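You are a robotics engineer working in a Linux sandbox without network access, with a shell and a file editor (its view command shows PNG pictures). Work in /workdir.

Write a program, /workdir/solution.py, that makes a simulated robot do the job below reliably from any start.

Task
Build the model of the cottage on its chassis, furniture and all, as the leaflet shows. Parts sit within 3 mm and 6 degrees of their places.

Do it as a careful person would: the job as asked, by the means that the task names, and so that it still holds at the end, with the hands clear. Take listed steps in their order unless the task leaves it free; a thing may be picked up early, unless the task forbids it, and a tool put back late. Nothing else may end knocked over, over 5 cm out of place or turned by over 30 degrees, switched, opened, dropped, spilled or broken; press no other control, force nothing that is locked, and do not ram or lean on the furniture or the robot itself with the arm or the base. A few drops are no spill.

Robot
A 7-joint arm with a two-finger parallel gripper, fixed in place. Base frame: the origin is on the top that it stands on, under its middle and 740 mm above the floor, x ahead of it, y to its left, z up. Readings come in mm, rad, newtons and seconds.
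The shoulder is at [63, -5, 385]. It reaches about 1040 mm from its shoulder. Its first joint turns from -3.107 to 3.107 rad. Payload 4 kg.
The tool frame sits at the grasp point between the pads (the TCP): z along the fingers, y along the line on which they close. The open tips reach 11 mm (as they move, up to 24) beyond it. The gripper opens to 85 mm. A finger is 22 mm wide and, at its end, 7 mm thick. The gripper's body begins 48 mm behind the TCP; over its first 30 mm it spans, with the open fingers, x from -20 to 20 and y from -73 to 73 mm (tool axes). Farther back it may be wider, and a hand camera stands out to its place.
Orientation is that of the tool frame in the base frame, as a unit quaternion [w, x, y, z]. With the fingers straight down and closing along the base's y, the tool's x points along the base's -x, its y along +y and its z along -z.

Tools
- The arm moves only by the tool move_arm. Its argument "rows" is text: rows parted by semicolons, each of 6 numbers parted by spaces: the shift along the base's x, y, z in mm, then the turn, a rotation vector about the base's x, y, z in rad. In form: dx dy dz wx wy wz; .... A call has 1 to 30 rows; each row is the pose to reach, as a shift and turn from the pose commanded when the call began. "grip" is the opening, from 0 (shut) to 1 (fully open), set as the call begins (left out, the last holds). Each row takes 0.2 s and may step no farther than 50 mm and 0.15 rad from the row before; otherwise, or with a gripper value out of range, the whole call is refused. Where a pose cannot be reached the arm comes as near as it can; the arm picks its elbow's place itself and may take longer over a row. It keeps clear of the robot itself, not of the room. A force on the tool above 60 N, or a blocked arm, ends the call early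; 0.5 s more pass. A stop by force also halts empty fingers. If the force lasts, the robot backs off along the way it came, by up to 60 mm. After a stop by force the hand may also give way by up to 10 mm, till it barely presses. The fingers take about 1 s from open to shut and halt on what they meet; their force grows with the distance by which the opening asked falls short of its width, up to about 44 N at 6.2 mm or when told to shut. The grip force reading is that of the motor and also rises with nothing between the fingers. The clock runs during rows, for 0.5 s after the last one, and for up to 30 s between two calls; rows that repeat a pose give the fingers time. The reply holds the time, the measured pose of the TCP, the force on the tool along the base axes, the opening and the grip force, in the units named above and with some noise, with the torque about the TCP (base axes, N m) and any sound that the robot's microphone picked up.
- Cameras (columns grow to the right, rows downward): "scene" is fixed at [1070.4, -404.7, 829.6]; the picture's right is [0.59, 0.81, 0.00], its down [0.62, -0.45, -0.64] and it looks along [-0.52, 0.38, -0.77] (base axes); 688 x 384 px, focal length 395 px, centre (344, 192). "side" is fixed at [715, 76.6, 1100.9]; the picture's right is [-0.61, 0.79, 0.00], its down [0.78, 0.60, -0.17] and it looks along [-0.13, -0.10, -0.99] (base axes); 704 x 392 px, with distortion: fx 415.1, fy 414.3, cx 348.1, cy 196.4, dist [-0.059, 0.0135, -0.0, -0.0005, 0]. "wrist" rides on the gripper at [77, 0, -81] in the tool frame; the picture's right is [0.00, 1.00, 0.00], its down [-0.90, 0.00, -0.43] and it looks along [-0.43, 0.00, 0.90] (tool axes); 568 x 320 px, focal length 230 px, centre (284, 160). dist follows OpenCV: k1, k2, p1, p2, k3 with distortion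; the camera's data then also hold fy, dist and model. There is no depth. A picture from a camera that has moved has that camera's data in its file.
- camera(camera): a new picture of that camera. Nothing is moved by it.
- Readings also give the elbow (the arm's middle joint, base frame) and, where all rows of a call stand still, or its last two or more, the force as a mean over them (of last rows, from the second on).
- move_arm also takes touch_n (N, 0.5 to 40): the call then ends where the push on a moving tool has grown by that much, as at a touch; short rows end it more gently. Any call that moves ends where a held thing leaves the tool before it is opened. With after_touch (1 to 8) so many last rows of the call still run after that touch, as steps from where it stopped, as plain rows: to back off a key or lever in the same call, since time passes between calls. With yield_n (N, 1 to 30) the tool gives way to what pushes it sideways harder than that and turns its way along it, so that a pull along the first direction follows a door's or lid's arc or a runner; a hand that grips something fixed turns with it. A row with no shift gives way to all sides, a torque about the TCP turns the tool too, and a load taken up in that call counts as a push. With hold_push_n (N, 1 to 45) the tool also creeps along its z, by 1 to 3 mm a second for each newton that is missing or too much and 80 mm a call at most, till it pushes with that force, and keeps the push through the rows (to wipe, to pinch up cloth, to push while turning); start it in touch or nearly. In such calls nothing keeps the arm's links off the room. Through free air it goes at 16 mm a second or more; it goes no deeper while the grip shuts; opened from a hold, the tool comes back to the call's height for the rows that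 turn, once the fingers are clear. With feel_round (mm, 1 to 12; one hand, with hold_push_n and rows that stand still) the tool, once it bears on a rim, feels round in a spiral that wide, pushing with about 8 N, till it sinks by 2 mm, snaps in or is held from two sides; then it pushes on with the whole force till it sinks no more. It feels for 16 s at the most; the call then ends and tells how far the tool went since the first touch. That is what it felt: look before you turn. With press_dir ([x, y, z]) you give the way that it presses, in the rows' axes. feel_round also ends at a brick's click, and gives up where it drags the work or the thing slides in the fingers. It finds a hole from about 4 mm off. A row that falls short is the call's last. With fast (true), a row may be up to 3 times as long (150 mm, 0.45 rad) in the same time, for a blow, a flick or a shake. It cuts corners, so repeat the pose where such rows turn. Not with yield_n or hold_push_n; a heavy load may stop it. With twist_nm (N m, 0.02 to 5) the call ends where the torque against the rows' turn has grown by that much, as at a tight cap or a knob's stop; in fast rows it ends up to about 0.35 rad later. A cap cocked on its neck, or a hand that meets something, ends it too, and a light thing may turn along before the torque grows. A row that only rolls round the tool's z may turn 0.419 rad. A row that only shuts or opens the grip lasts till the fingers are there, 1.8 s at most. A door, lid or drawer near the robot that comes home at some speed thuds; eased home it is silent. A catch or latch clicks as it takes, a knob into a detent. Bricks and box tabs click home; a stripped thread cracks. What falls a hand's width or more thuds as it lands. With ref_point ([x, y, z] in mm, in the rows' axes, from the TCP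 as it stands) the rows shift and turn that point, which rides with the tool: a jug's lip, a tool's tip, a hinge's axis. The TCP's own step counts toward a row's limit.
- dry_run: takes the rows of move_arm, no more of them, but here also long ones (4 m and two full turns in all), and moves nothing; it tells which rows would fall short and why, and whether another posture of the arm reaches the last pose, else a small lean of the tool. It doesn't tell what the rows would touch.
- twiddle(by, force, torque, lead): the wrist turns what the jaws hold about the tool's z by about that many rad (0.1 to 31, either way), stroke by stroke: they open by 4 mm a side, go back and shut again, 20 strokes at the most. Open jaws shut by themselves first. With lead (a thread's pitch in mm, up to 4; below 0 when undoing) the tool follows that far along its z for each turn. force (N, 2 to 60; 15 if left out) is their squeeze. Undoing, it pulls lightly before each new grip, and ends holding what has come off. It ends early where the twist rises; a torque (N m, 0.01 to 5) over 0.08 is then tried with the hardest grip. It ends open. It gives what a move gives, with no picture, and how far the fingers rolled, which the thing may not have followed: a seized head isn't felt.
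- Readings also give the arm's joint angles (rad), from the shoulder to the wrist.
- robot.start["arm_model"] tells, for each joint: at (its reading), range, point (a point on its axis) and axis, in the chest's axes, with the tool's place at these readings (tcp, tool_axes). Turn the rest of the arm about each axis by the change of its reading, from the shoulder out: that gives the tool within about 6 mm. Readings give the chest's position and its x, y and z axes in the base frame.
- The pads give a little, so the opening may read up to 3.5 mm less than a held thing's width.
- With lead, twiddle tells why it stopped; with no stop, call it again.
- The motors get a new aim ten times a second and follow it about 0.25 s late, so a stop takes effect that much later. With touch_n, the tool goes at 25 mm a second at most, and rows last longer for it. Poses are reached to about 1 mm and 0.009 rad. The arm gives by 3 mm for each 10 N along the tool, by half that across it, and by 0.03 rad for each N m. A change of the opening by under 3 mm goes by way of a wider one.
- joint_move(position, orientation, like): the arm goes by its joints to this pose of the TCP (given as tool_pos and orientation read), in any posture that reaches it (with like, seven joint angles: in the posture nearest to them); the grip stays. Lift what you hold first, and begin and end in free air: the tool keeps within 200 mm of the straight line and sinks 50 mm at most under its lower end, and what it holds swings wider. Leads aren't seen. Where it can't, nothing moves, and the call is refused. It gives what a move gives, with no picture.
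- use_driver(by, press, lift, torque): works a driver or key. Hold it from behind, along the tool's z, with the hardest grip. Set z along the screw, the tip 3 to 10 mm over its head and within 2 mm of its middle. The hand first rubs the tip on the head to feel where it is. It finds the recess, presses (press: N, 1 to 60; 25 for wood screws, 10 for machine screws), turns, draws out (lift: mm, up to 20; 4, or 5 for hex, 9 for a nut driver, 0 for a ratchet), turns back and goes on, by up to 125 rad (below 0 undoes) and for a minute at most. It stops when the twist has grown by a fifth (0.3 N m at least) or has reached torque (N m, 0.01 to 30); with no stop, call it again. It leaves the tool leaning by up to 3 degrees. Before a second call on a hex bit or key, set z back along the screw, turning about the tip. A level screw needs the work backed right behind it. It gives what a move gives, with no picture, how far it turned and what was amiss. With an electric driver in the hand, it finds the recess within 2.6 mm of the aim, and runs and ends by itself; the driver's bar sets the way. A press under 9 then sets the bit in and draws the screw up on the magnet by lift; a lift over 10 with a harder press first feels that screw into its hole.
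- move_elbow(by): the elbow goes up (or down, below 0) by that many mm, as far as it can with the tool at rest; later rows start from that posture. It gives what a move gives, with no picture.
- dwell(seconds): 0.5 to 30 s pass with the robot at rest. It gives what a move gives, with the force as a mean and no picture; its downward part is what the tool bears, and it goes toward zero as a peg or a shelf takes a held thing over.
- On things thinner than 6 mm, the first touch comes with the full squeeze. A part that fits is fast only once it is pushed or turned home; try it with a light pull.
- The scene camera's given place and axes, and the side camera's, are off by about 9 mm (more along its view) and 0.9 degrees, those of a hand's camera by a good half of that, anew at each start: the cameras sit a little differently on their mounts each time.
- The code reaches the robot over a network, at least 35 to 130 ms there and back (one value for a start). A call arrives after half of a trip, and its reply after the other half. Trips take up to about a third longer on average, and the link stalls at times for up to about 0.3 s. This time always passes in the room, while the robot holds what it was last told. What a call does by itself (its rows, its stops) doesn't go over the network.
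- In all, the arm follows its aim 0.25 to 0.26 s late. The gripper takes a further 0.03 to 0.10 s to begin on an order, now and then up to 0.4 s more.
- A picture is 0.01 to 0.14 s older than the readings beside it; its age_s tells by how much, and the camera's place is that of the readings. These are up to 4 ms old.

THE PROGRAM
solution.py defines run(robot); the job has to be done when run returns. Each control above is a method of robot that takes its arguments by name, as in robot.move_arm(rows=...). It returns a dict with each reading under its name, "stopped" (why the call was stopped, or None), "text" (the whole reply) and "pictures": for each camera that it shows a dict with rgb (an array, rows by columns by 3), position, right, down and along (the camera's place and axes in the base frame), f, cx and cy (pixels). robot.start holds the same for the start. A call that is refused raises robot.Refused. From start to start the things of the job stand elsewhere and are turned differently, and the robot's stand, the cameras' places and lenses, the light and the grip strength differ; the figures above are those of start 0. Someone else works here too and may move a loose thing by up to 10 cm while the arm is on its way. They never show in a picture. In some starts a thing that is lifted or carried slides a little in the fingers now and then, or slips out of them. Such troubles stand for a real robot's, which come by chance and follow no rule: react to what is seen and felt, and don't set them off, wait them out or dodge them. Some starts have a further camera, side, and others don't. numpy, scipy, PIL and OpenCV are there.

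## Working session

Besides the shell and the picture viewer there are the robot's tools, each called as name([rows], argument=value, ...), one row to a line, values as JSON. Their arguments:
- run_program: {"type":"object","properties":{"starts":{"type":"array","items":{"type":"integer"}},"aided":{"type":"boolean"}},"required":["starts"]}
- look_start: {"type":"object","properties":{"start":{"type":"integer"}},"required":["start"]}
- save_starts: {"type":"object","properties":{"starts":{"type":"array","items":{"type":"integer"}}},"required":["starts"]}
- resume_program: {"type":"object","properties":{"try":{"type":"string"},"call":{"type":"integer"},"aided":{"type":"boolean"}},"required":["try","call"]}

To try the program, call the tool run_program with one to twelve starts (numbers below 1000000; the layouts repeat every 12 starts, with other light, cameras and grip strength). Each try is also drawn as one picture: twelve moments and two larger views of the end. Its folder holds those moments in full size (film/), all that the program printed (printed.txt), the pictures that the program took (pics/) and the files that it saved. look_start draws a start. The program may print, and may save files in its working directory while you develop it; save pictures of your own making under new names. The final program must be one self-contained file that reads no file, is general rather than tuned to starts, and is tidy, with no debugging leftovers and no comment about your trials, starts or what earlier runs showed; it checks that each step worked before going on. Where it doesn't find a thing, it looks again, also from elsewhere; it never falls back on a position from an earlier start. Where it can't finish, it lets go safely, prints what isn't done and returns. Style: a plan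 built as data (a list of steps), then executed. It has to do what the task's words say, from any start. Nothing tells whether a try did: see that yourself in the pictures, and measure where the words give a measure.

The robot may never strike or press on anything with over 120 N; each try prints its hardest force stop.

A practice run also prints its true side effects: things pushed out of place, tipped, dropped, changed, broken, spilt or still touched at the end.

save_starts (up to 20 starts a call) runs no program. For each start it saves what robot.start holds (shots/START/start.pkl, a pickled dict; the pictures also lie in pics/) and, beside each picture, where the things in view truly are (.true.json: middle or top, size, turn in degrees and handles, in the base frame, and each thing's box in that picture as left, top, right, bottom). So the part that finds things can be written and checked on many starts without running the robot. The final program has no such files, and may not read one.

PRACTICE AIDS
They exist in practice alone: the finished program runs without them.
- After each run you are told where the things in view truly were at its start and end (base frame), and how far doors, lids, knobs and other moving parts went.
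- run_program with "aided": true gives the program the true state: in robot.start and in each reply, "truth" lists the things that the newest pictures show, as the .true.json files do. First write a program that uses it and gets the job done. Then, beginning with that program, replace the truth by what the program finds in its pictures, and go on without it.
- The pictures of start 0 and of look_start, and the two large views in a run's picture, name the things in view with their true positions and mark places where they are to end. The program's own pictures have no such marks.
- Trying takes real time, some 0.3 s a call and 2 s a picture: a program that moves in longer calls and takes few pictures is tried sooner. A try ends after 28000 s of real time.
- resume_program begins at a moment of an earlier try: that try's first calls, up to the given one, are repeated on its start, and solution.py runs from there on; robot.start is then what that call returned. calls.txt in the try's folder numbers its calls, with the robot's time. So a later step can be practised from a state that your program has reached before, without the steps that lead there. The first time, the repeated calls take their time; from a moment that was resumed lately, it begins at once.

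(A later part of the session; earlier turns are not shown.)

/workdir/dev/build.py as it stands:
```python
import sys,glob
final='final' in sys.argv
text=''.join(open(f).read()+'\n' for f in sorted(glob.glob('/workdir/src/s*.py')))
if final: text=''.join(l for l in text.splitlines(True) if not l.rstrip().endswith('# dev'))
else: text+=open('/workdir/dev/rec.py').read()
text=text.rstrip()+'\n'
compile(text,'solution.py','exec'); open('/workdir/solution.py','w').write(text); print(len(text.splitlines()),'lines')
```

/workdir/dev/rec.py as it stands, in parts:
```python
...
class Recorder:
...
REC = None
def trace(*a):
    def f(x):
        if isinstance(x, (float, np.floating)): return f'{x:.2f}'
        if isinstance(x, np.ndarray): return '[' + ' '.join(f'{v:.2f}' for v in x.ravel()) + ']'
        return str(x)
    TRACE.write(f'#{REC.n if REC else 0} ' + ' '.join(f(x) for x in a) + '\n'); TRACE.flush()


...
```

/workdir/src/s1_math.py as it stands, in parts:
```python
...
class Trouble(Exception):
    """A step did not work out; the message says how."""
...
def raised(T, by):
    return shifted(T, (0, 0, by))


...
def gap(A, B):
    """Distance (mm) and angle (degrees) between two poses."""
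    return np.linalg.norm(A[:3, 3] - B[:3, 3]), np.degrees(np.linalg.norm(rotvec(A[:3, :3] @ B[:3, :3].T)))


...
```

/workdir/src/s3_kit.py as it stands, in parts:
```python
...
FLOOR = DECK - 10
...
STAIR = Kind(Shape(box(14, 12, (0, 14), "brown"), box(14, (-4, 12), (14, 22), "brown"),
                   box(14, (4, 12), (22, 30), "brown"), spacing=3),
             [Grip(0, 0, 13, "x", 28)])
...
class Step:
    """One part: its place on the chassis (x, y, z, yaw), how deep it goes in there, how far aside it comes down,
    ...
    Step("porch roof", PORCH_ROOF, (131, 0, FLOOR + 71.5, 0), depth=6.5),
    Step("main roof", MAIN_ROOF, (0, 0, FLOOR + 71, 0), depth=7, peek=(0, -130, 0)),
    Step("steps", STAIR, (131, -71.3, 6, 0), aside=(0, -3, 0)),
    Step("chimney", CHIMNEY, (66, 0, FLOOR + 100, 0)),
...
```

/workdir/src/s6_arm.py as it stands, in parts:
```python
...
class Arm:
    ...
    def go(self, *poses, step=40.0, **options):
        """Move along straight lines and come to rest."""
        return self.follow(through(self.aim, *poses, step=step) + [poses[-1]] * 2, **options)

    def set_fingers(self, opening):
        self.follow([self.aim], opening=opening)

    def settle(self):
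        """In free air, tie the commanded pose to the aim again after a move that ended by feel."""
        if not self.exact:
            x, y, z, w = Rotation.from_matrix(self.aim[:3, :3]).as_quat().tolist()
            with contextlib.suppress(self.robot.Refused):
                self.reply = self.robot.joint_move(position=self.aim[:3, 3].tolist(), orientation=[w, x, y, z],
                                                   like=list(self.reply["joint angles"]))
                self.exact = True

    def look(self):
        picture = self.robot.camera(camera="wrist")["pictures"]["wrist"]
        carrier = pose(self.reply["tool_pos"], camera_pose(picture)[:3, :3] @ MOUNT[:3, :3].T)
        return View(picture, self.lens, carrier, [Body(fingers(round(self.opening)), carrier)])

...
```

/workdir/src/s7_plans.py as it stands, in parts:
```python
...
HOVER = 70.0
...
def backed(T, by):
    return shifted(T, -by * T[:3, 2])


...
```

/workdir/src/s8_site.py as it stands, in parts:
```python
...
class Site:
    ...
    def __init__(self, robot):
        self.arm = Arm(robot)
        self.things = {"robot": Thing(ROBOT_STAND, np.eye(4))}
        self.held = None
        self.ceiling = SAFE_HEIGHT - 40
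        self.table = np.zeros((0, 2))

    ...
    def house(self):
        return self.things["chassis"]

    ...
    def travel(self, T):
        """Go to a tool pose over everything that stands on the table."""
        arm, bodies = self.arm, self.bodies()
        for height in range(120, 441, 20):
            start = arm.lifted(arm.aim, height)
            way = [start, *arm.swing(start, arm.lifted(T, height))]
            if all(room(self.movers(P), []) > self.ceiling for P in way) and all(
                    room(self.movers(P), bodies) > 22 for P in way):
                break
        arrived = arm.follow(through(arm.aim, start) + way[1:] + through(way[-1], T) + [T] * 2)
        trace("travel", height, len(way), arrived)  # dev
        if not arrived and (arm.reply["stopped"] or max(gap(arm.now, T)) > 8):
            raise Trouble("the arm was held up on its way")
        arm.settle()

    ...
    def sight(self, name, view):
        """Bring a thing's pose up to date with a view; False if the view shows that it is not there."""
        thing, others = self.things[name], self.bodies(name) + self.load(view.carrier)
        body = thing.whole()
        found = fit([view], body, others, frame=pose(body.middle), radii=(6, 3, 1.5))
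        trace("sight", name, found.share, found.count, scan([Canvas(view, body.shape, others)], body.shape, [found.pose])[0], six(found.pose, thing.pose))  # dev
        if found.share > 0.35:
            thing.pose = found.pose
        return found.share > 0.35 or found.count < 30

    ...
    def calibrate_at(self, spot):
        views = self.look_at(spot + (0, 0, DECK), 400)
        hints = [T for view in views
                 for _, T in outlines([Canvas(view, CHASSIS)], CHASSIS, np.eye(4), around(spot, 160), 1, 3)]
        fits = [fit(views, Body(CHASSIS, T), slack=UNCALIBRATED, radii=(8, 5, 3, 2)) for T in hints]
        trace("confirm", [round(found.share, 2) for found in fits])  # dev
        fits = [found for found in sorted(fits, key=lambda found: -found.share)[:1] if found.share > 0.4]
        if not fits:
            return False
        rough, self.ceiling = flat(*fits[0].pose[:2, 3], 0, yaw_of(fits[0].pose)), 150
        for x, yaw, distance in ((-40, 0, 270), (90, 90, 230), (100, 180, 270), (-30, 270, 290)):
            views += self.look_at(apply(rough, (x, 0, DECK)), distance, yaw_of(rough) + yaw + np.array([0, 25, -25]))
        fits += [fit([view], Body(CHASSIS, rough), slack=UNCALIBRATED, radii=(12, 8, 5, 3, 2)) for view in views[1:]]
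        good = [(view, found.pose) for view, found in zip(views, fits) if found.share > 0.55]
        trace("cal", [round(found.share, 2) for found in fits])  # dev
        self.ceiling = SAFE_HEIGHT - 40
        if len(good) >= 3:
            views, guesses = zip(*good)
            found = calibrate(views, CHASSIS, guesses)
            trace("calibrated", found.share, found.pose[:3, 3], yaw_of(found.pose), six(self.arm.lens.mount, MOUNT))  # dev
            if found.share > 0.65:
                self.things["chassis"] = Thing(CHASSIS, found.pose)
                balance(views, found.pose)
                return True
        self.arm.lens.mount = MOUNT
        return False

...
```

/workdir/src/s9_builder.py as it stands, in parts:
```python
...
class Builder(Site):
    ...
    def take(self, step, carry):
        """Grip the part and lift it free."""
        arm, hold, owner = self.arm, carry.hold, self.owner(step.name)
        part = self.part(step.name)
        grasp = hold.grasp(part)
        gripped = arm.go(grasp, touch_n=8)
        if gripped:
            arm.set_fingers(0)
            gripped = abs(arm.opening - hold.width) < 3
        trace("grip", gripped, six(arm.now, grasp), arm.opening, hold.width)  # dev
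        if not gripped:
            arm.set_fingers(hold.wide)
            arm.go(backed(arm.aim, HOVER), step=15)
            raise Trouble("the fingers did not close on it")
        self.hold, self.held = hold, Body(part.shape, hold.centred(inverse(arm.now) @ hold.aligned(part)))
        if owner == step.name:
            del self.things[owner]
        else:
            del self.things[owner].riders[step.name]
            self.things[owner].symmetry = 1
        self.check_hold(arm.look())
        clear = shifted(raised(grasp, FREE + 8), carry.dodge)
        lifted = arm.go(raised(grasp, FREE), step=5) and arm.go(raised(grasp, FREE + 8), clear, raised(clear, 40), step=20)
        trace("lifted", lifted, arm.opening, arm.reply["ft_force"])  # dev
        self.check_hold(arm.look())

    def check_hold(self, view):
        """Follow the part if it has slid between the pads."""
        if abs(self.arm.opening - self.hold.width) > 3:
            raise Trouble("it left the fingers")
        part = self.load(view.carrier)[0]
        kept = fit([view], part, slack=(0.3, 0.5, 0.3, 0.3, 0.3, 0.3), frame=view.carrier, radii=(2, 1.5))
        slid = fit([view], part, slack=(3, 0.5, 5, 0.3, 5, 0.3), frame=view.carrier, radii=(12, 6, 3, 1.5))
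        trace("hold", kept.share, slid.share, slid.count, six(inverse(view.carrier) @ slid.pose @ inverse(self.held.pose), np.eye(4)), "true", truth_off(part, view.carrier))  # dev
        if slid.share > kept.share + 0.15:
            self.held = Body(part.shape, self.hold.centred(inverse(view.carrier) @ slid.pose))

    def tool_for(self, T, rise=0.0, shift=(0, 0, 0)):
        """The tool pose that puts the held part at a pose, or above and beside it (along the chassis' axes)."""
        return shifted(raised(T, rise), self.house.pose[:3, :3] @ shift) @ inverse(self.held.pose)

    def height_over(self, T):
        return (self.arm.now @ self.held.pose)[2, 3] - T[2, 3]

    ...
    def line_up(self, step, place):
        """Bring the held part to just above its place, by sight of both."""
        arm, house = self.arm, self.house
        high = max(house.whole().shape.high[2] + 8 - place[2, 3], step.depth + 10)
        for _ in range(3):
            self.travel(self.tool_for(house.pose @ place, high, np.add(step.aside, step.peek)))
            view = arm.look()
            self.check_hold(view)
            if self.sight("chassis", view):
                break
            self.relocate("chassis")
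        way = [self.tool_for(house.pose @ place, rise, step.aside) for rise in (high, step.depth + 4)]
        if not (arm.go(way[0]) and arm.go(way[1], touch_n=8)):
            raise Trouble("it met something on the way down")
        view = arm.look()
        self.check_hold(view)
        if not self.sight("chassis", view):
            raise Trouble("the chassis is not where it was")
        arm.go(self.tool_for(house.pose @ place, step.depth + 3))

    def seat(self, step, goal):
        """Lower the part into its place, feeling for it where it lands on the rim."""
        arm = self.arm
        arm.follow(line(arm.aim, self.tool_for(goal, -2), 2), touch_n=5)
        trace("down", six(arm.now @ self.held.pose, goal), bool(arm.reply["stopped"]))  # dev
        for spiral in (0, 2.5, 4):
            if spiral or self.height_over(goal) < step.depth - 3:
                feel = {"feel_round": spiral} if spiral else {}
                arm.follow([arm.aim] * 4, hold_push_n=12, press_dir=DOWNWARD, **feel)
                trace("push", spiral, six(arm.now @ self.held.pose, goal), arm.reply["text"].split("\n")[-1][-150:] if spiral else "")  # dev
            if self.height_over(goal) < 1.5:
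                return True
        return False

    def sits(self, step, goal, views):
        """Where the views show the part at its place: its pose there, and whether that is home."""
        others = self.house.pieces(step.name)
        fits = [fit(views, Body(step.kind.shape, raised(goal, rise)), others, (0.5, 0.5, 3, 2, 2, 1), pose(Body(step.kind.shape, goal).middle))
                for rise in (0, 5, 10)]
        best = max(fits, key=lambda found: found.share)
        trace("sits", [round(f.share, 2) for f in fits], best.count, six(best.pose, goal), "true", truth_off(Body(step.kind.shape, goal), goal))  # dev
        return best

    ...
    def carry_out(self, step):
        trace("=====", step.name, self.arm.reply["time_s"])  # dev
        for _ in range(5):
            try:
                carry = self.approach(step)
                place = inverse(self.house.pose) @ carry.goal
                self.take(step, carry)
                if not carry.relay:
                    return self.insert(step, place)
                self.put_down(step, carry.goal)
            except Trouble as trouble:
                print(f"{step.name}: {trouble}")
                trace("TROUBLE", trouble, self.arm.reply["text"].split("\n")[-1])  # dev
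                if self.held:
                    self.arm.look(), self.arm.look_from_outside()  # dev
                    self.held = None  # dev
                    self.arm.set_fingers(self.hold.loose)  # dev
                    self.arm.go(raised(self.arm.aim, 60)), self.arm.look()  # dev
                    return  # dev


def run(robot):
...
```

View /tmp/a.png

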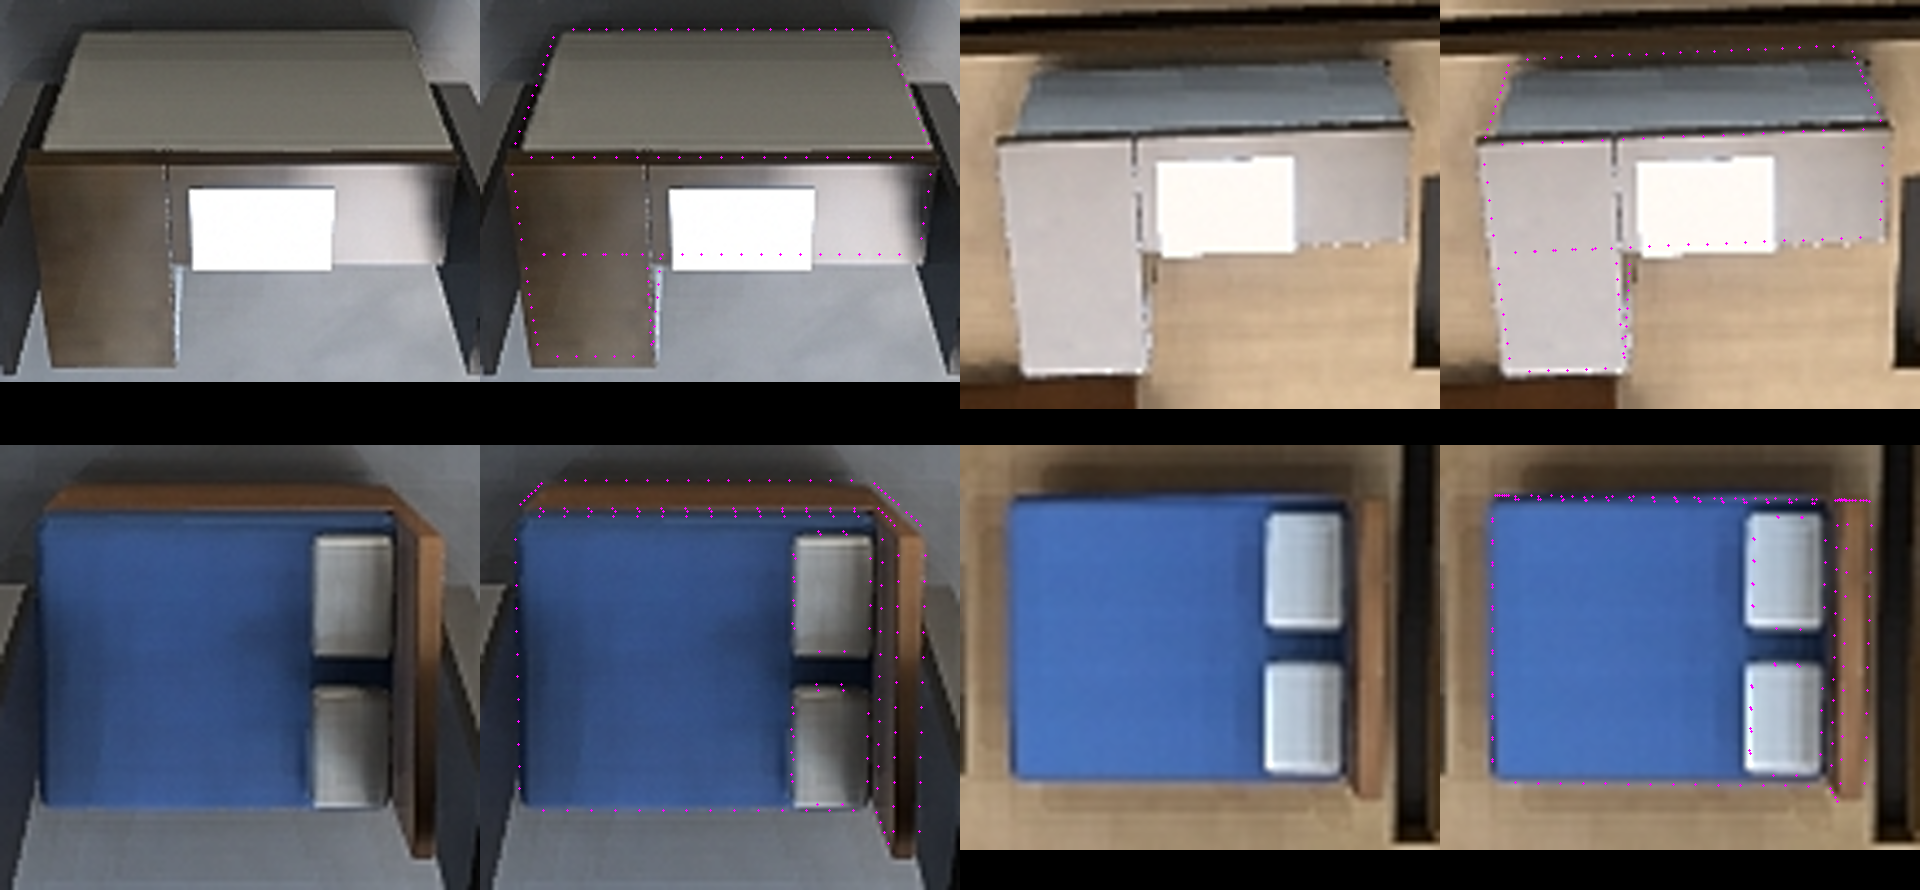

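```bash
cd /workdir; python - <<'EOF'
def sub(p,*pairs):
    p='/workdir/src/'+p; s=open(p).read()
    for a,b in pairs:
        assert s.count(a)==1,(a,s.count(a)); s=s.replace(a,b)
    open(p,'w').write(s)
open('/workdir/dev/ed.py','w').write('''def sub(p,*pairs):
    p='/workdir/src/'+p; s=open(p).read()
    for a,b in pairs:
        assert s.count(a)==1,(a,s.count(a)); s=s.replace(a,b)
    open(p,'w').write(s)
''')
sub('s6_arm.py',('''    def settle(self):
        """In free air, tie the commanded pose to the aim again after a move that ended by feel."""
        if not self.exact:''','''    def settle(self, within=0.8):
        """In free air, go onto the aim by the joints: that ends closer than rows do, also after a move by feel."""
        if not self.exact or gap(self.now, self.aim)[0] > within:'''))
sub('s3_kit.py',('Step("steps", STAIR, (131, -71.3, 6, 0), aside','Step("steps", STAIR, (131, -71.3, 9, 0), depth=7, aside'),
 ('(0, 0, FLOOR + 71, 0), depth=7','(0, 0, FLOOR + 71.5, 0), depth=7'))
sub('s8_site.py',('''            raise Trouble("the arm was held up on its way")
        arm.settle()''','''            raise Trouble("the arm was held up on its way")
        arm.settle(8)'''),
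 ('trace("confirm", [round(found.share, 2) for found in fits])','trace("confirm", np.array([found.share for found in fits]))'),
 ('trace("cal", [round(found.share, 2) for found in fits])','trace("cal", np.array([found.share for found in fits]))'),
 ('''        if found.share > 0.35:
            thing.pose''','''        if found.share > 0.4:
            thing.pose'''),('return found.share > 0.35 or','return found.share > 0.4 or'))
sub('s9_builder.py',('''        if gripped:
            arm.set_fingers(0)''','''        if gripped:
            arm.settle()
            arm.set_fingers(0)'''),
('''        arm.go(self.tool_for(house.pose @ place, step.depth + 3))
''','''        arm.go(self.tool_for(house.pose @ place, step.depth + 2.5))
        arm.settle()
'''),
('''        self.held = None
        arm.go(backed(arm.aim, HOVER), step=15)
        arm.settle()''','''        self.held = None
        arm.go(backed(arm.aim, HOVER), step=15)
        arm.settle(8)'''),
('if slid.share > kept.share + 0.15:','if slid.share > kept.share + 0.25:'),
('[round(f.share, 2) for f in fits]','np.array([f.share for f in fits])'),
('''            if self.height_over(goal) < 1.5:''','''            if self.height_over(goal) < 2:'''),
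('''                    self.arm.go(raised(self.arm.aim, 60)), self.arm.look()  # dev
''','''                    self.arm.go(raised(self.arm.aim, 60)), self.arm.look()  # dev
                    self.house.riders.pop(step.name, None)  # dev
                    trace("truth", [t for t in REC.__dict__.get("truth", []) if t["tilt"] > 5])  # dev
'''))
EOF
python dev/build.py
```

```text
1522 lines
```

run_program(starts=[132,133,134,135,136,137,138,139,140,141,142,143], aided=true)

```text
start 132: the program ran to its end; ended at 1260 s after 567 calls; force stops 0; side effects: none; picture: runs/014_start132/film.png
truly, at the start (base frame, mm): model chassis middle [465.0, -106.0, 23.0], turned 136.0 degrees; long wall middle [650.0, -383.0, 48.0], turned 144.0 degrees; notched wall middle [682.0, -338.0, 48.0], turned 144.0 degrees; end wall middle [760.0, -328.0, 48.0], turned 144.0 degrees; entrance wall middle [668.0, -260.0, 48.0], turned 144.0 degrees; partition wall middle [793.0, -283.0, 44.0], turned 144.0 degrees; porch railing middle [701.0, -216.0, 28.0], turned 144.0 degrees; outset window middle [430.0, 138.0, 19.0], turned -44.0 degrees; model bed middle [703.0, -65.0, 18.0], turned 121.0 degrees; model kitchen middle [647.0, 17.0, 18.0], turned 160.0 degrees; model sofa middle [519.0, 58.0, 17.0], turned -173.0 degrees; porch post middle [354.0, 161.0, 47.0], turned 125.0 degrees; porch post middle [318.0, 136.0, 47.0], turned 125.0 degrees; porch post middle [328.0, 197.0, 47.0], turned 125.0 degrees; porch post middle [292.0, 172.0, 47.0], turned 125.0 degrees; main roof middle [221.0, 60.0, 27.0], turned 143.0 degrees
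truly, at the end (base frame, mm): model chassis middle [464.0, -107.0, 23.0], turned 136.0 degrees; long wall middle [436.0, -158.0, 75.0], turned -44.0 degrees; notched wall middle [504.0, -87.0, 75.0], turned 136.0 degrees; end wall middle [536.0, -186.0, 75.0], turned 46.0 degrees; entrance wall middle [403.0, -59.0, 75.0], turned -134.0 degrees; partition wall middle [487.0, -140.0, 71.0], turned -134.0 degrees; porch railing middle [360.0, -18.0, 55.0], turned -134.0 degrees; outset window middle [498.0, -72.0, 95.0], turned 136.0 degrees; model bed middle [512.0, -164.0, 54.0], turned 137.0 degrees; model kitchen middle [472.0, -97.0, 54.0], turned 136.0 degrees; model sofa middle [410.0, -107.0, 53.0], turned 137.0 degrees; porch post middle [391.0, 16.0, 75.0], turned 137.0 degrees; porch post middle [422.0, -14.0, 75.0], turned 136.0 degrees; porch post middle [328.0, -51.0, 75.0], turned 47.0 degrees; porch post middle [358.0, -80.0, 75.0], turned 137.0 degrees; main roof middle [469.0, -122.0, 135.0], turned 136.0 degrees

start 133: the program ran to its end; ended at 1120 s after 529 calls; force stops 0; side effects: none; picture: runs/014_start133/film.png
truly, at the start (base frame, mm): model chassis middle [448.0, -129.0, 23.0], turned 136.0 degrees; long wall middle [627.0, -379.0, 48.0], turned 137.0 degrees; notched wall middle [664.0, -338.0, 48.0], turned 137.0 degrees; end wall middle [744.0, -337.0, 48.0], turned 137.0 degrees; entrance wall middle [660.0, -259.0, 48.0], turned 137.0 degrees; partition wall middle [781.0, -296.0, 44.0], turned 137.0 degrees; porch railing middle [697.0, -219.0, 28.0], turned 137.0 degrees; outset window middle [527.0, 101.0, 19.0], turned 68.0 degrees; model bed middle [842.0, -196.0, 18.0], turned 49.0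 degrees; model kitchen middle [731.0, -112.0, 18.0], turned 86.0 degrees; model sofa middle [494.0, 148.0, 17.0], turned 69.0 degrees; porch post middle [331.0, 161.0, 47.0], turned 141.0 degrees; porch post middle [304.0, 127.0, 47.0], turned 141.0 degrees; porch post middle [297.0, 189.0, 47.0], turned 141.0 degrees; porch post middle [269.0, 155.0, 47.0], turned 141.0 degrees; main roof middle [190.0, 95.0, 27.0], turned 137.0 degrees
truly, at the end (base frame, mm): model chassis middle [414.0, -89.0, 23.0], turned 136.0 degrees; long wall middle [386.0, -140.0, 75.0], turned -44.0 degrees; notched wall middle [452.0, -71.0, 75.0], turned 136.0 degrees; end wall middle [485.0, -169.0, 75.0], turned 46.0 degrees; entrance wall middle [353.0, -42.0, 75.0], turned -134.0 degrees; partition wall middle [436.0, -122.0, 71.0], turned -134.0 degrees; porch railing middle [309.0, 0.0, 55.0], turned 46.0 degrees; outset window middle [445.0, -57.0, 95.0], turned 136.0 degrees; model bed middle [462.0, -147.0, 54.0], turned 136.0 degrees; model kitchen middle [421.0, -80.0, 54.0], turned 136.0 degrees; model sofa middle [359.0, -90.0, 53.0], turned 136.0 degrees; porch post middle [277.0, -34.0, 75.0], turned 136.0 degrees; porch post middle [341.0, 33.0, 75.0], turned 136.0 degrees; porch post middle [308.0, -63.0, 75.0], turned 46.0 degrees; porch post middle [372.0, 4.0, 75.0], turned 136.0 degrees; main roof middle [190.0, 95.0, 27.0], turned 137.0 degrees
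main roof: there is no way to take hold of it
main roof: there is no way to take hold of it
main roof: there is no way to take hold of it
main roof: there is no way to take hold of it
main roof: there is no way to take hold of it

start 134: the program ran to its end; ended at 2184 s after 793 calls; force stops 0; side effects: none; picture: runs/014_start134/film.png
truly, at the start (base frame, mm): model chassis middle [435.0, -80.0, 23.0], turned 137.0 degrees; long wall middle [675.0, -372.0, 48.0], turned 130.0 degrees; notched wall middle [717.0, -336.0, 48.0], turned 130.0 degrees; end wall middle [796.0, -344.0, 48.0], turned 130.0 degrees; entrance wall middle [722.0, -257.0, 48.0], turned 130.0 degrees; partition wall middle [838.0, -308.0, 44.0], turned 130.0 degrees; porch railing middle [764.0, -221.0, 28.0], turned 130.0 degrees; outset window middle [473.0, 129.0, 19.0], turned -16.0 degrees; model bed middle [646.0, -54.0, 18.0], turned 83.0 degrees; model kitchen middle [608.0, 64.0, 18.0], turned -75.0 degrees; model sofa middle [494.0, 45.0, 17.0], turned 17.0 degrees; porch post middle [374.0, 169.0, 47.0], turned 118.0 degrees; porch post middle [335.0, 148.0, 47.0], turned 118.0 degrees; porch post middle [353.0, 208.0, 47.0], turned 118.0 degrees; porch post middle [314.0, 187.0, 47.0], turned 118.0 degrees; main roof middle [202.0, 100.0, 27.0], turned 139.0 degrees
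truly, at the end (base frame, mm): model chassis middle [435.0, -80.0, 23.0], turned 137.0 degrees; long wall middle [406.0, -133.0, 75.0], turned -43.0 degrees; notched wall middle [473.0, -61.0, 75.0], turned 137.0 degrees; end wall middle [508.0, -159.0, 75.0], turned 47.0 degrees; entrance wall middle [371.0, -33.0, 75.0], turned -133.0 degrees; partition wall middle [458.0, -113.0, 71.0], turned -133.0 degrees; porch railing middle [328.0, 7.0, 55.0], turned 47.0 degrees; outset window middle [465.0, -47.0, 95.0], turned 137.0 degrees; model bed middle [484.0, -137.0, 54.0], turned 137.0 degrees; model kitchen middle [442.0, -71.0, 54.0], turned 137.0 degrees; model sofa middle [380.0, -82.0, 53.0], turned 137.0 degrees; porch post middle [360.0, 41.0, 75.0], turned 137.0 degrees; porch post middle [391.0, 12.0, 75.0], turned 47.0 degrees; porch post middle [297.0, -27.0, 75.0], turned 47.0 degrees; porch post middle [314.0, 186.0, 47.0], turned 118.0 degrees; main roof middle [433.0, -97.0, 135.0], turned 137.0 degrees
post 3: it left the fingers
main roof: it does not go into its place
chimney: it does not go into its place

start 135: the program ran to its end; ended at 1104 s after 485 calls; force stops 0; side effects: none; picture: runs/014_start135/film.png
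truly, at the start (base frame, mm): model chassis middle [307.0, -317.0, 23.0], turned 90.0 degrees; long wall middle [225.0, -639.0, 48.0], turned 92.0 degrees; notched wall middle [280.0, -637.0, 48.0], turned 92.0 degrees; end wall middle [337.0, -691.0, 48.0], turned 92.0 degrees; entrance wall middle [333.0, -577.0, 48.0], turned 92.0 degrees; partition wall middle [392.0, -689.0, 44.0], turned 92.0 degrees; porch railing middle [388.0, -575.0, 28.0], turned 92.0 degrees; outset window middle [449.0, -271.0, 19.0], turned -154.0 degrees; model bed middle [475.0, -543.0, 18.0], turned -85.0 degrees; model kitchen middle [171.0, -370.0, 18.0], turned 85.0 degrees; model sofa middle [488.0, -82.0, 17.0], turned -117.0 degrees; porch post middle [399.0, -93.0, 47.0], turned 90.0 degrees; porch post middle [355.0, -93.0, 47.0], turned 90.0 degrees; porch post middle [399.0, -49.0, 47.0], turned 90.0 degrees; porch post middle [355.0, -49.0, 47.0], turned 90.0 degrees; main roof middle [233.0, 3.0, 27.0], turned 92.0 degrees
truly, at the end (base frame, mm): model chassis middle [307.0, -314.0, 23.0], turned 90.0 degrees; long wall middle [227.0, -332.0, 32.0], turned -90.0 degrees; notched wall middle [347.0, -329.0, 75.0], turned 90.0 degrees; end wall middle [298.0, -421.0, 75.0], turned 0.0 degrees; entrance wall middle [299.0, -237.0, 75.0], turned 180.0 degrees; partition wall middle [298.0, -353.0, 71.0], turned 180.0 degrees; porch railing middle [299.0, -177.0, 55.0], turned -1.0 degrees; outset window middle [353.0, -315.0, 95.0], turned 90.0 degrees; model bed middle [298.0, -388.0, 54.0], turned 90.0 degrees; model kitchen middle [319.0, -313.0, 54.0], turned 90.0 degrees; model sofa middle [264.0, -275.0, 55.0], turned 90.0 degrees; porch post middle [345.0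, -177.0, 75.0], turned 90.0 degrees; porch post middle [345.0, -219.0, 75.0], turned 89.0 degrees; porch post middle [253.0, -176.0, 75.0], turned 89.0 degrees; porch post middle [253.0, -219.0, 75.0], turned -1.0 degrees; main roof middle [297.0, -328.0, 135.0], turned 89.0 degrees
sofa: it left the fingers
long wall: it does not go into its place

start 136: the simulator could not run this start; take another

start 137: the program ran to its end; ended at 3286 s after 1096 calls; force stops 0; side effects: none; picture: runs/014_start137/film.png
truly, at the start (base frame, mm): model chassis middle [318.0, 356.0, 23.0], turned 90.0 degrees; long wall middle [302.0, -24.0, 48.0], turned 114.0 degrees; notched wall middle [352.0, -1.0, 48.0], turned 114.0 degrees; end wall middle [426.0, -31.0, 48.0], turned 114.0 degrees; entrance wall middle [379.0, 73.0, 48.0], turned 114.0 degrees; partition wall middle [476.0, -8.0, 44.0], turned 114.0 degrees; porch railing middle [429.0, 96.0, 28.0], turned 114.0 degrees; outset window middle [502.0, 405.0, 19.0], turned 4.0 degrees; model bed middle [480.0, 509.0, 18.0], turned -162.0 degrees; model kitchen middle [494.0, 343.0, 18.0], turned 99.0 degrees; model sofa middle [486.0, 776.0, 17.0], turned 111.0 degrees; porch post middle [467.0, 571.0, 47.0], turned 87.0 degrees; porch post middle [423.0, 574.0, 47.0], turned 87.0 degrees; porch post middle [470.0, 615.0, 47.0], turned 87.0 degrees; porch post middle [426.0, 618.0, 47.0], turned 87.0 degrees; main roof middle [228.0, 696.0, 27.0], turned 89.0 degrees
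truly, at the end (base frame, mm): model chassis middle [317.0, 356.0, 23.0], turned 90.0 degrees; long wall middle [261.0, 344.0, 81.0], turned -90.0 degrees; notched wall middle [357.0, 340.0, 75.0], turned 90.0 degrees; end wall middle [309.0, 248.0, 75.0], turned 0.0 degrees; entrance wall middle [309.0, 433.0, 75.0], turned 180.0 degrees; partition wall middle [309.0, 317.0, 71.0], turned 180.0 degrees; porch railing middle [309.0, 493.0, 55.0], turned 180.0 degrees; outset window middle [362.0, 355.0, 95.0], turned 90.0 degrees; model bed middle [309.0, 282.0, 54.0], turned 90.0 degrees; model kitchen middle [329.0, 357.0, 54.0], turned 90.0 degrees; model sofa middle [279.0, 395.0, 53.0], turned 90.0 degrees; porch post middle [355.0, 493.0, 75.0], turned 89.0 degrees; porch post middle [355.0, 451.0, 75.0], turned 90.0 degrees; porch post middle [263.0, 493.0, 75.0], turned 90.0 degrees; porch post middle [263.0, 451.0, 75.0], turned 0.0 degrees; main roof middle [318.0, 281.0, 141.0], turned -93.0 degrees
sofa: the fingers did not close on it
main roof: it does not go into its place
steps: it does not go into its place
chimney: it does not go into its place

start 138: the program ran to its end; ended at 1019 s after 492 calls; force stops 0; side effects: none; picture: runs/014_start138/film.png
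truly, at the start (base frame, mm): model chassis middle [467.0, -92.0, 23.0], turned 146.0 degrees; long wall middle [593.0, -420.0, 48.0], turned 132.0 degrees; notched wall middle [634.0, -383.0, 48.0], turned 132.0 degrees; end wall middle [713.0, -389.0, 48.0], turned 132.0 degrees; entrance wall middle [637.0, -304.0, 48.0], turned 132.0 degrees; partition wall middle [754.0, -353.0, 44.0], turned 132.0 degrees; porch railing middle [678.0, -268.0, 28.0], turned 132.0 degrees; outset window middle [637.0, -4.0, 19.0], turned -25.0 degrees; model bed middle [444.0, 198.0, 18.0], turned -121.0 degrees; model kitchen middle [717.0, -101.0, 18.0], turned 73.0 degrees; model sofa middle [592.0, 56.0, 17.0], turned -95.0 degrees; porch post middle [378.0, 165.0, 47.0], turned 146.0 degrees; porch post middle [354.0, 128.0, 47.0], turned 146.0 degrees; porch post middle [342.0, 189.0, 47.0], turned 146.0 degrees; porch post middle [317.0, 153.0, 47.0], turned 146.0 degrees; main roof middle [218.0, 90.0, 27.0], turned 139.0 degrees
truly, at the end (base frame, mm): model chassis middle [466.0, -93.0, 23.0], turned 146.0 degrees; long wall middle [448.0, -148.0, 75.0], turned -34.0 degrees; notched wall middle [502.0, -68.0, 75.0], turned 146.0 degrees; end wall middle [551.0, -159.0, 75.0], turned 56.0 degrees; entrance wall middle [398.0, -57.0, 75.0], turned -124.0 degrees; partition wall middle [494.0, -121.0, 71.0], turned -124.0 degrees; porch railing middle [348.0, -24.0, 55.0], turned 56.0 degrees; outset window middle [493.0, -55.0, 95.0], turned 146.0 degrees; model bed middle [523.0, -141.0, 54.0], turned 146.0 degrees; model kitchen middle [472.0, -82.0, 54.0], turned 146.0 degrees; model sofa middle [413.0, -103.0, 53.0], turned 146.0 degrees; porch post middle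 [323.0, -62.0, 75.0], turned 146.0 degrees; porch post middle [373.0, 14.0, 75.0], turned 146.0 degrees; porch post middle [358.0, -85.0, 75.0], turned 56.0 degrees; porch post middle [409.0, -9.0, 75.0], turned 146.0 degrees; main roof middle [475.0, -107.0, 135.0], turned 147.0 degrees

start 139: the program ran to its end; ended at 1121 s after 551 calls; force stops 0; side effects: none; picture: runs/014_start139/film.png
truly, at the start (base frame, mm): model chassis middle [237.0, -388.0, 23.0], turned 97.0 degrees; long wall middle [190.0, -726.0, 48.0], turned 102.0 degrees; notched wall middle [244.0, -714.0, 48.0], turned 102.0 degrees; end wall middle [310.0, -758.0, 48.0], turned 102.0 degrees; entrance wall middle [285.0, -647.0, 48.0], turned 102.0 degrees; partition wall middle [363.0, -746.0, 44.0], turned 102.0 degrees; porch railing middle [339.0, -635.0, 28.0], turned 102.0 degrees; outset window middle [484.0, -201.0, 19.0], turned 102.0 degrees; model bed middle [461.0, -484.0, 18.0], turned -90.0 degrees; model kitchen middle [409.0, -408.0, 18.0], turned 64.0 degrees; model sofa middle [410.0, -261.0, 17.0], turned -101.0 degrees; porch post middle [360.0, -176.0, 47.0], turned 83.0 degrees; porch post middle [316.0, -170.0, 47.0], turned 83.0 degrees; porch post middle [365.0, -132.0, 47.0], turned 83.0 degrees; porch post middle [322.0, -126.0, 47.0], turned 83.0 degrees; main roof middle [202.0, -35.0, 27.0], turned 86.0 degrees
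truly, at the end (base frame, mm): model chassis middle [237.0, -388.0, 23.0], turned 97.0 degrees; long wall middle [183.0, -409.0, 75.0], turned -83.0 degrees; notched wall middle [314.0, -395.0, 27.0], turned 97.0 degrees; end wall middle [241.0, -496.0, 75.0], turned 7.0 degrees; entrance wall middle [220.0, -312.0, 75.0], turned -173.0 degrees; partition wall middle [233.0, -427.0, 71.0], turned -173.0 degrees; porch railing middle [214.0, -253.0, 55.0], turned -173.0 degrees; outset window middle [393.0, -373.0, 12.0], turned 84.0 degrees; model bed middle [237.0, -462.0, 54.0], turned 97.0 degrees; model kitchen middle [249.0, -385.0, 54.0], turned 97.0 degrees; model sofa middle [195.0, -354.0, 53.0], turned 97.0 degrees; porch post middle [259.0, -247.0, 75.0], turned 97.0 degrees; porch post middle [264.0, -289.0, 75.0], turned 97.0 degrees; porch post middle [167.0, -258.0, 75.0], turned 7.0 degrees; porch post middle [172.0, -300.0, 75.0], turned 7.0 degrees; main roof middle [231.0, -405.0, 135.0], turned 97.0 degrees
steps: it does not go into its place

start 140: the program ran to its end; ended at 1108 s after 528 calls; force stops 0; side effects: none; picture: runs/014_start140/film.png
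truly, at the start (base frame, mm): model chassis middle [235.0, -392.0, 23.0], turned 89.0 degrees; long wall middle [157.0, -715.0, 48.0], turned 80.0 degrees; notched wall middle [211.0, -725.0, 48.0], turned 80.0 degrees; end wall middle [256.0, -790.0, 48.0], turned 80.0 degrees; entrance wall middle [275.0, -678.0, 48.0], turned 80.0 degrees; partition wall middle [310.0, -799.0, 44.0], turned 80.0 degrees; porch railing middle [329.0, -687.0, 28.0], turned 80.0 degrees; outset window middle [390.0, -286.0, 19.0], turned -47.0 degrees; model bed middle [434.0, -454.0, 18.0], turned 124.0 degrees; model kitchen middle [388.0, -545.0, 18.0], turned -168.0 degrees; model sofa middle [303.0, -190.0, 17.0], turned 5.0 degrees; porch post middle [418.0, -166.0, 47.0], turned 91.0 degrees; porch post middle [374.0, -167.0, 47.0], turned 91.0 degrees; porch post middle [417.0, -122.0, 47.0], turned 91.0 degrees; porch post middle [373.0, -123.0, 47.0], turned 91.0 degrees; main roof middle [227.0, -57.0, 27.0], turned 96.0 degrees
truly, at the end (base frame, mm): model chassis middle [235.0, -392.0, 23.0], turned 89.0 degrees; long wall middle [179.0, -406.0, 75.0], turned -91.0 degrees; notched wall middle [275.0, -408.0, 75.0], turned 89.0 degrees; end wall middle [226.0, -499.0, 75.0], turned -1.0 degrees; entrance wall middle [229.0, -315.0, 75.0], turned 179.0 degrees; partition wall middle [227.0, -431.0, 71.0], turned -180.0 degrees; porch railing middle [229.0, -255.0, 55.0], turned 179.0 degrees; outset window middle [281.0, -393.0, 95.0], turned 89.0 degrees; model bed middle [227.0, -466.0, 54.0], turned 89.0 degrees; model kitchen middle [248.0, -391.0, 54.0], turned 90.0 degrees; model sofa middle [198.0, -353.0, 53.0], turned 89.0 degrees; porch post middle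 [275.0, -256.0, 75.0], turned 89.0 degrees; porch post middle [274.0, -298.0, 75.0], turned 89.0 degrees; porch post middle [183.0, -255.0, 75.0], turned 89.0 degrees; porch post middle [183.0, -297.0, 75.0], turned -1.0 degrees; main roof middle [228.0, -407.0, 135.0], turned 90.0 degrees

start 141: the program crashed; ended at 506 s after 121 calls; force stops 0; side effects: none; picture: runs/014_start141/film.png
truly, at the start (base frame, mm): model chassis middle [218.0, -367.0, 23.0], turned 93.0 degrees; long wall middle [170.0, -713.0, 48.0], turned 100.0 degrees; notched wall middle [224.0, -703.0, 48.0], turned 100.0 degrees; end wall middle [288.0, -750.0, 48.0], turned 100.0 degrees; entrance wall middle [269.0, -638.0, 48.0], turned 100.0 degrees; partition wall middle [343.0, -741.0, 44.0], turned 100.0 degrees; porch railing middle [323.0, -628.0, 28.0], turned 100.0 degrees; outset window middle [367.0, -368.0, 19.0], turned -71.0 degrees; model bed middle [362.0, -445.0, 18.0], turned -174.0 degrees; model kitchen middle [437.0, -706.0, 18.0], turned -1.0 degrees; model sofa middle [438.0, -410.0, 17.0], turned -31.0 degrees; porch post middle [404.0, -189.0, 47.0], turned 108.0 degrees; porch post middle [362.0, -203.0, 47.0], turned 108.0 degrees; porch post middle [391.0, -147.0, 47.0], turned 108.0 degrees; porch post middle [349.0, -161.0, 47.0], turned 108.0 degrees; main roof middle [202.0, -34.0, 27.0], turned 81.0 degrees
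truly, at the end (base frame, mm): model chassis middle [218.0, -367.0, 23.0], turned 93.0 degrees; long wall middle [170.0, -713.0, 48.0], turned 100.0 degrees; notched wall middle [224.0, -703.0, 48.0], turned 100.0 degrees; end wall middle [288.0, -750.0, 48.0], turned 100.0 degrees; entrance wall middle [269.0, -638.0, 48.0], turned 100.0 degrees; partition wall middle [343.0, -741.0, 44.0], turned 100.0 degrees; porch railing middle [323.0, -628.0, 28.0], turned 100.0 degrees; outset window middle [367.0, -368.0, 19.0], turned -71.0 degrees; model bed middle [362.0, -445.0, 18.0], turned -174.0 degrees; model kitchen middle [437.0, -706.0, 18.0], turned -1.0 degrees; model sofa middle [438.0, -410.0, 17.0], turned -31.0 degrees; porch post middle [404.0, -189.0, 47.0], turned 108.0 degrees; porch post middle [362.0, -203.0, 47.0], turned 108.0 degrees; porch post middle [391.0, -147.0, 47.0], turned 108.0 degrees; porch post middle [349.0, -161.0, 47.0], turned 108.0 degrees; main roof middle [202.0, -34.0, 27.0], turned 81.0 degrees
Traceback (most recent call last):
  File "solution.py", line 1470, in run
    builder.find_parts()
    ~~~~~~~~~~~~~~~~~~^^
  File "solution.py", line 1271, in find_parts
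    raise Trouble("not found: " + ", ".join(missing))
<run_path>.Trouble: not found: window

start 142: the program ran to its end; ended at 1637 s after 680 calls; force stops 0; side effects: none; picture: runs/014_start142/film.png
truly, at the start (base frame, mm): model chassis middle [267.0, -322.0, 23.0], turned 87.0 degrees; long wall middle [219.0, -637.0, 48.0], turned 85.0 degrees; notched wall middle [273.0, -641.0, 48.0], turned 85.0 degrees; end wall middle [324.0, -703.0, 48.0], turned 85.0 degrees; entrance wall middle [333.0, -589.0, 48.0], turned 85.0 degrees; partition wall middle [379.0, -707.0, 44.0], turned 85.0 degrees; porch railing middle [388.0, -593.0, 28.0], turned 85.0 degrees; outset window middle [430.0, -483.0, 19.0], turned 180.0 degrees; model bed middle [482.0, -735.0, 18.0], turned -169.0 degrees; model kitchen middle [486.0, -176.0, 18.0], turned -172.0 degrees; model sofa middle [518.0, -311.0, 17.0], turned -73.0 degrees; porch post middle [474.0, -98.0, 47.0], turned 83.0 degrees; porch post middle [431.0, -93.0, 47.0], turned 83.0 degrees; porch post middle [479.0, -54.0, 47.0], turned 83.0 degrees; porch post middle [436.0, -49.0, 47.0], turned 83.0 degrees; main roof middle [227.0, -1.0, 27.0], turned 118.0 degrees
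truly, at the end (base frame, mm): model chassis middle [252.0, -317.0, 23.0], turned 82.0 degrees; long wall middle [194.0, -323.0, 85.0], turned -98.0 degrees; notched wall middle [290.0, -337.0, 75.0], turned 82.0 degrees; end wall middle [229.0, -421.0, 75.0], turned -8.0 degrees; entrance wall middle [255.0, -240.0, 75.0], turned 172.0 degrees; partition wall middle [239.0, -354.0, 71.0], turned 172.0 degrees; porch railing middle [264.0, -180.0, 55.0], turned 172.0 degrees; outset window middle [297.0, -323.0, 95.0], turned 82.0 degrees; model bed middle [234.0, -389.0, 54.0], turned 82.0 degrees; model kitchen middle [265.0, -317.0, 54.0], turned 82.0 degrees; model sofa middle [221.0, -273.0, 53.0], turned 82.0 degrees; porch post middle [310.0, -186.0, 75.0], turned 82.0 degrees; porch post middle [304.0, -228.0, 75.0], turned 82.0 degrees; porch post middle [218.0, -173.0, 75.0], turned 81.0 degrees; porch post middle [212.0, -215.0, 75.0], turned -8.0 degrees; main roof middle [234.0, 37.0, 27.0], turned 147.0 degrees
bed: the fingers did not close on it
partition: it does not go into its place
notched wall: it does not go into its place
long wall: it does not go into its place
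porch roof: the arm was held up on its way
main roof: the arm was held up on its way

start 143: the program ran to its end; ended at 1247 s after 566 calls; force stops 0; side effects: none; picture: runs/014_start143/film.png
truly, at the start (base frame, mm): model chassis middle [312.0, -345.0, 23.0], turned 90.0 degrees; long wall middle [252.0, -636.0, 48.0], turned 83.0 degrees; notched wall middle [307.0, -643.0, 48.0], turned 83.0 degrees; end wall middle [354.0, -706.0, 48.0], turned 83.0 degrees; entrance wall middle [369.0, -593.0, 48.0], turned 83.0 degrees; partition wall middle [409.0, -713.0, 44.0], turned 83.0 degrees; porch railing middle [423.0, -600.0, 28.0], turned 83.0 degrees; outset window middle [183.0, -217.0, 19.0], turned -152.0 degrees; model bed middle [456.0, -464.0, 18.0], turned 112.0 degrees; model kitchen middle [474.0, -315.0, 18.0], turned 38.0 degrees; model sofa middle [471.0, -202.0, 17.0], turned 41.0 degrees; porch post middle [418.0, -71.0, 47.0], turned 73.0 degrees; porch post middle [376.0, -58.0, 47.0], turned 73.0 degrees; porch post middle [431.0, -29.0, 47.0], turned 73.0 degrees; porch post middle [389.0, -16.0, 47.0], turned 73.0 degrees; main roof middle [238.0, -51.0, 27.0], turned 80.0 degrees
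truly, at the end (base frame, mm): model chassis middle [309.0, -344.0, 23.0], turned 88.0 degrees; long wall middle [251.0, -358.0, 75.0], turned -92.0 degrees; notched wall middle [348.0, -361.0, 75.0], turned 88.0 degrees; end wall middle [317.0, -702.0, 22.0], turned 81.0 degrees; entrance wall middle [303.0, -267.0, 75.0], turned 178.0 degrees; partition wall middle [299.0, -383.0, 71.0], turned 178.0 degrees; porch railing middle [306.0, -207.0, 55.0], turned 178.0 degrees; outset window middle [513.0, -434.0, 19.0], turned -89.0 degrees; model bed middle [298.0, -418.0, 54.0], turned 88.0 degrees; model kitchen middle [321.0, -344.0, 54.0], turned 88.0 degrees; model sofa middle [272.0, -304.0, 53.0], turned 88.0 degrees; porch post middle [352.0, -209.0, 75.0], turned 88.0 degrees; porch post middle [350.0, -251.0, 75.0], turned 88.0 degrees; porch post middle [260.0, -205.0, 75.0], turned -2.0 degrees; porch post middle [258.0, -248.0, 75.0], turned 88.0 degrees; main roof middle [297.0, -359.0, 135.0], turned 88.0 degrees
end wall: the arm was held up on its way
notched wall: the fingers did not close on it
notched wall: the fingers did not close on it
window: the fingers did not close on it
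window: it does not go into its place
```

```bash
cd /workdir
cat > dev/ev.py <<'EOF'
import sys,re,glob
import numpy as np
def vecs(l): return [np.array(x.split(),float) for x in re.findall(r'\[([-\d. ]+)\]',l)]
for d in sorted(glob.glob(f'/workdir/runs/{sys.argv[1]}*')):
    print('--',d.split('/')[-1]); step=''; last=None; out=[]
    for l in open(d+'/trace.txt'):
        w=l.split()
        if len(w)<2: continue
        if w[1]=='=====': step=' '.join(w[2:-1]); last=None
        elif w[1]=='hold' and 'true [' in l:
            t=vecs(l)[-1]
            if (np.abs(t[:3]).max()>3 or t[4]>2) and (last is None or np.abs(t-last).max()>1.5): out.append(f'{w[0]} {step} true {t.round(0).astype(int)}'); last=t
        elif w[1]=='sight' and float(l.split('[')[0].split()[-3])<0.4 and int(l.split('[')[0].split()[-2])>=30: out.append(f'{w[0]} {step} lost {" ".join(l.split("[")[0].split()[2:])}')
        elif w[1] in('TROUBLE','SHORT'): out.append(f'{w[0]} {step} '+' '.join(w[2:]).split('chest')[0][:110])
    print('; '.join(out[:int(sys.argv[2])]))
EOF
python dev/ev.py 014 16
```

```text
-- 014_start132
#278 notched wall true [ 1  1 -4 -1  1]; #294 long wall true [-1  0  4  0  2]; #528 steps lost chassis 0.35 262 -0.11; #528 steps the chassis is not where it was
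-- 014_start133
#129 sofa lost chassis 0.06 522 0.09; #482 main roof there is no way to take hold of it ; #482 main roof there is no way to take hold of it ; #482 main roof there is no way to take hold of it ; #482 main roof there is no way to take hold of it ; #482 main roof there is no way to take hold of it 
-- 014_start134
#113 bed true [0 0 4 0 0]; #116 bed true [ 1  0 -2  0  4]; #321 post 3 stopped in row 6: the held thing left the tool; the commanded pose is now the measured one; #322 post 3 it left the fingers stopped in row 6: the held thing left the tool; the commanded pose is now the measured one; #353 window lost window 0.20 80 -0.26; #462 main roof lost chassis 0.30 31 0.10; #462 main roof the chassis is not where it was; #468 main roof true [-1  0  4  0  4]; #481 main roof lost chassis 0.37 31 0.10; #481 main roof the chassis is not where it was; #482 main roof it does not go into its place ; #522 chimney lost chassis 0.21 873 -0.33; #608 chimney the chassis is nowhere to be seen; #611 chimney lost chassis 0.25 865 -0.29; #696 chimney the chassis is nowhere to be seen; #700 chimney lost chassis 0.25 866 -0.31
-- 014_start135
#79 sofa it left the fingers; #79 sofa it left the fingers ; #211 notched wall true [-1  0  5  0  6]; #214 notched wall true [-1  0  4  0  3]; #234 long wall true [0 0 4 0 0]; #236 long wall it met something on the way down; #240 long wall true [0 0 7 0 1]; #242 long wall it met something on the way down; #248 long wall it met something on the way down; #249 long wall it does not go into its place ; #266 railing true [0 0 4 0 0]; #342 post 3 true [ 3  0 -2  0  1]
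-- 014_start136
#433 porch roof there is no way to take hold of it ; #433 porch roof there is no way to take hold of it ; #433 porch roof there is no way to take hold of it ; #433 porch roof there is no way to take hold of it ; #433 porch roof there is no way to take hold of it ; #433 main roof there is no way to take hold of it ; #433 main roof there is no way to take hold of it 
-- 014_start137
#107 sofa the fingers did not close on it ; #161 kitchen true [0 0 0 0 4]; #314 long wall true [ 3  0 -3  0  3]; #323 long wall true [ 2  0 -5  2  4]; #516 main roof lost chassis 0.30 436 -0.18; #601 main roof the chassis is nowhere to be seen; #604 main roof lost chassis 0.32 438 -0.16; #689 main roof the chassis is nowhere to be seen; #692 main roof lost chassis 0.33 446 -0.17; #777 main roof the chassis is nowhere to be seen; #778 main roof it does not go into its place ; #798 steps lost chassis 0.28 259 -0.18; #798 steps the chassis is not where it was; #804 steps lost chassis 0.25 280 -0.20; #804 steps the chassis is not where it was; #810 steps lost chassis 0.24 266 -0.15
-- 014_start138

-- 014_start139
#121 bed lost bed 0.03 114 -0.38; #259 notched wall true [ 2  0 -4  0  4]; #441 window true [ 1  0 -9  2 13]; #508 steps lost chassis 0.37 267 -0.28; #508 steps the chassis is not where it was; #514 steps lost chassis 0.37 261 -0.27; #514 steps the chassis is not where it was; #520 steps lost chassis 0.36 264 -0.28; #520 steps the chassis is not where it was; #521 steps it does not go into its place 
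-- 014_start140

-- 014_start141

-- 014_start142
#130 bed the fingers did not close on it ; #133 bed lost bed 0.01 109 -0.32; #237 partition true [-1  0  4  0  1]; #270 partition it does not go into its place ; #321 notched wall it does not go into its place ; #343 long wall lost chassis 0.36 437 -0.12; #343 long wall the chassis is not where it was; #349 long wall lost chassis 0.38 423 -0.08; #349 long wall the chassis is not where it was; #355 long wall lost chassis 0.39 395 -0.04; #355 long wall the chassis is not where it was; #356 long wall it does not go into its place ; #370 railing true [ 1  0 10  0  0]; #375 railing true [2 0 4 0 4]; #383 railing true [2 0 2 0 6]; #392 railing true [1 0 0 0 4]
-- 014_start143
#147 kitchen true [-4  0  0  0  1]; #209 end wall stopped in row 7: the held thing left the tool; the commanded pose is now the measured one; #209 end wall the arm was held up on its way; #209 end wall the arm was held up on its way stopped in row 7: the held thing left the tool; the commanded pose is now the m; #245 notched wall the fingers did not close on it ; #252 notched wall the fingers did not close on it ; #424 window the fingers did not close on it ; #467 window it does not go into its place 
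```

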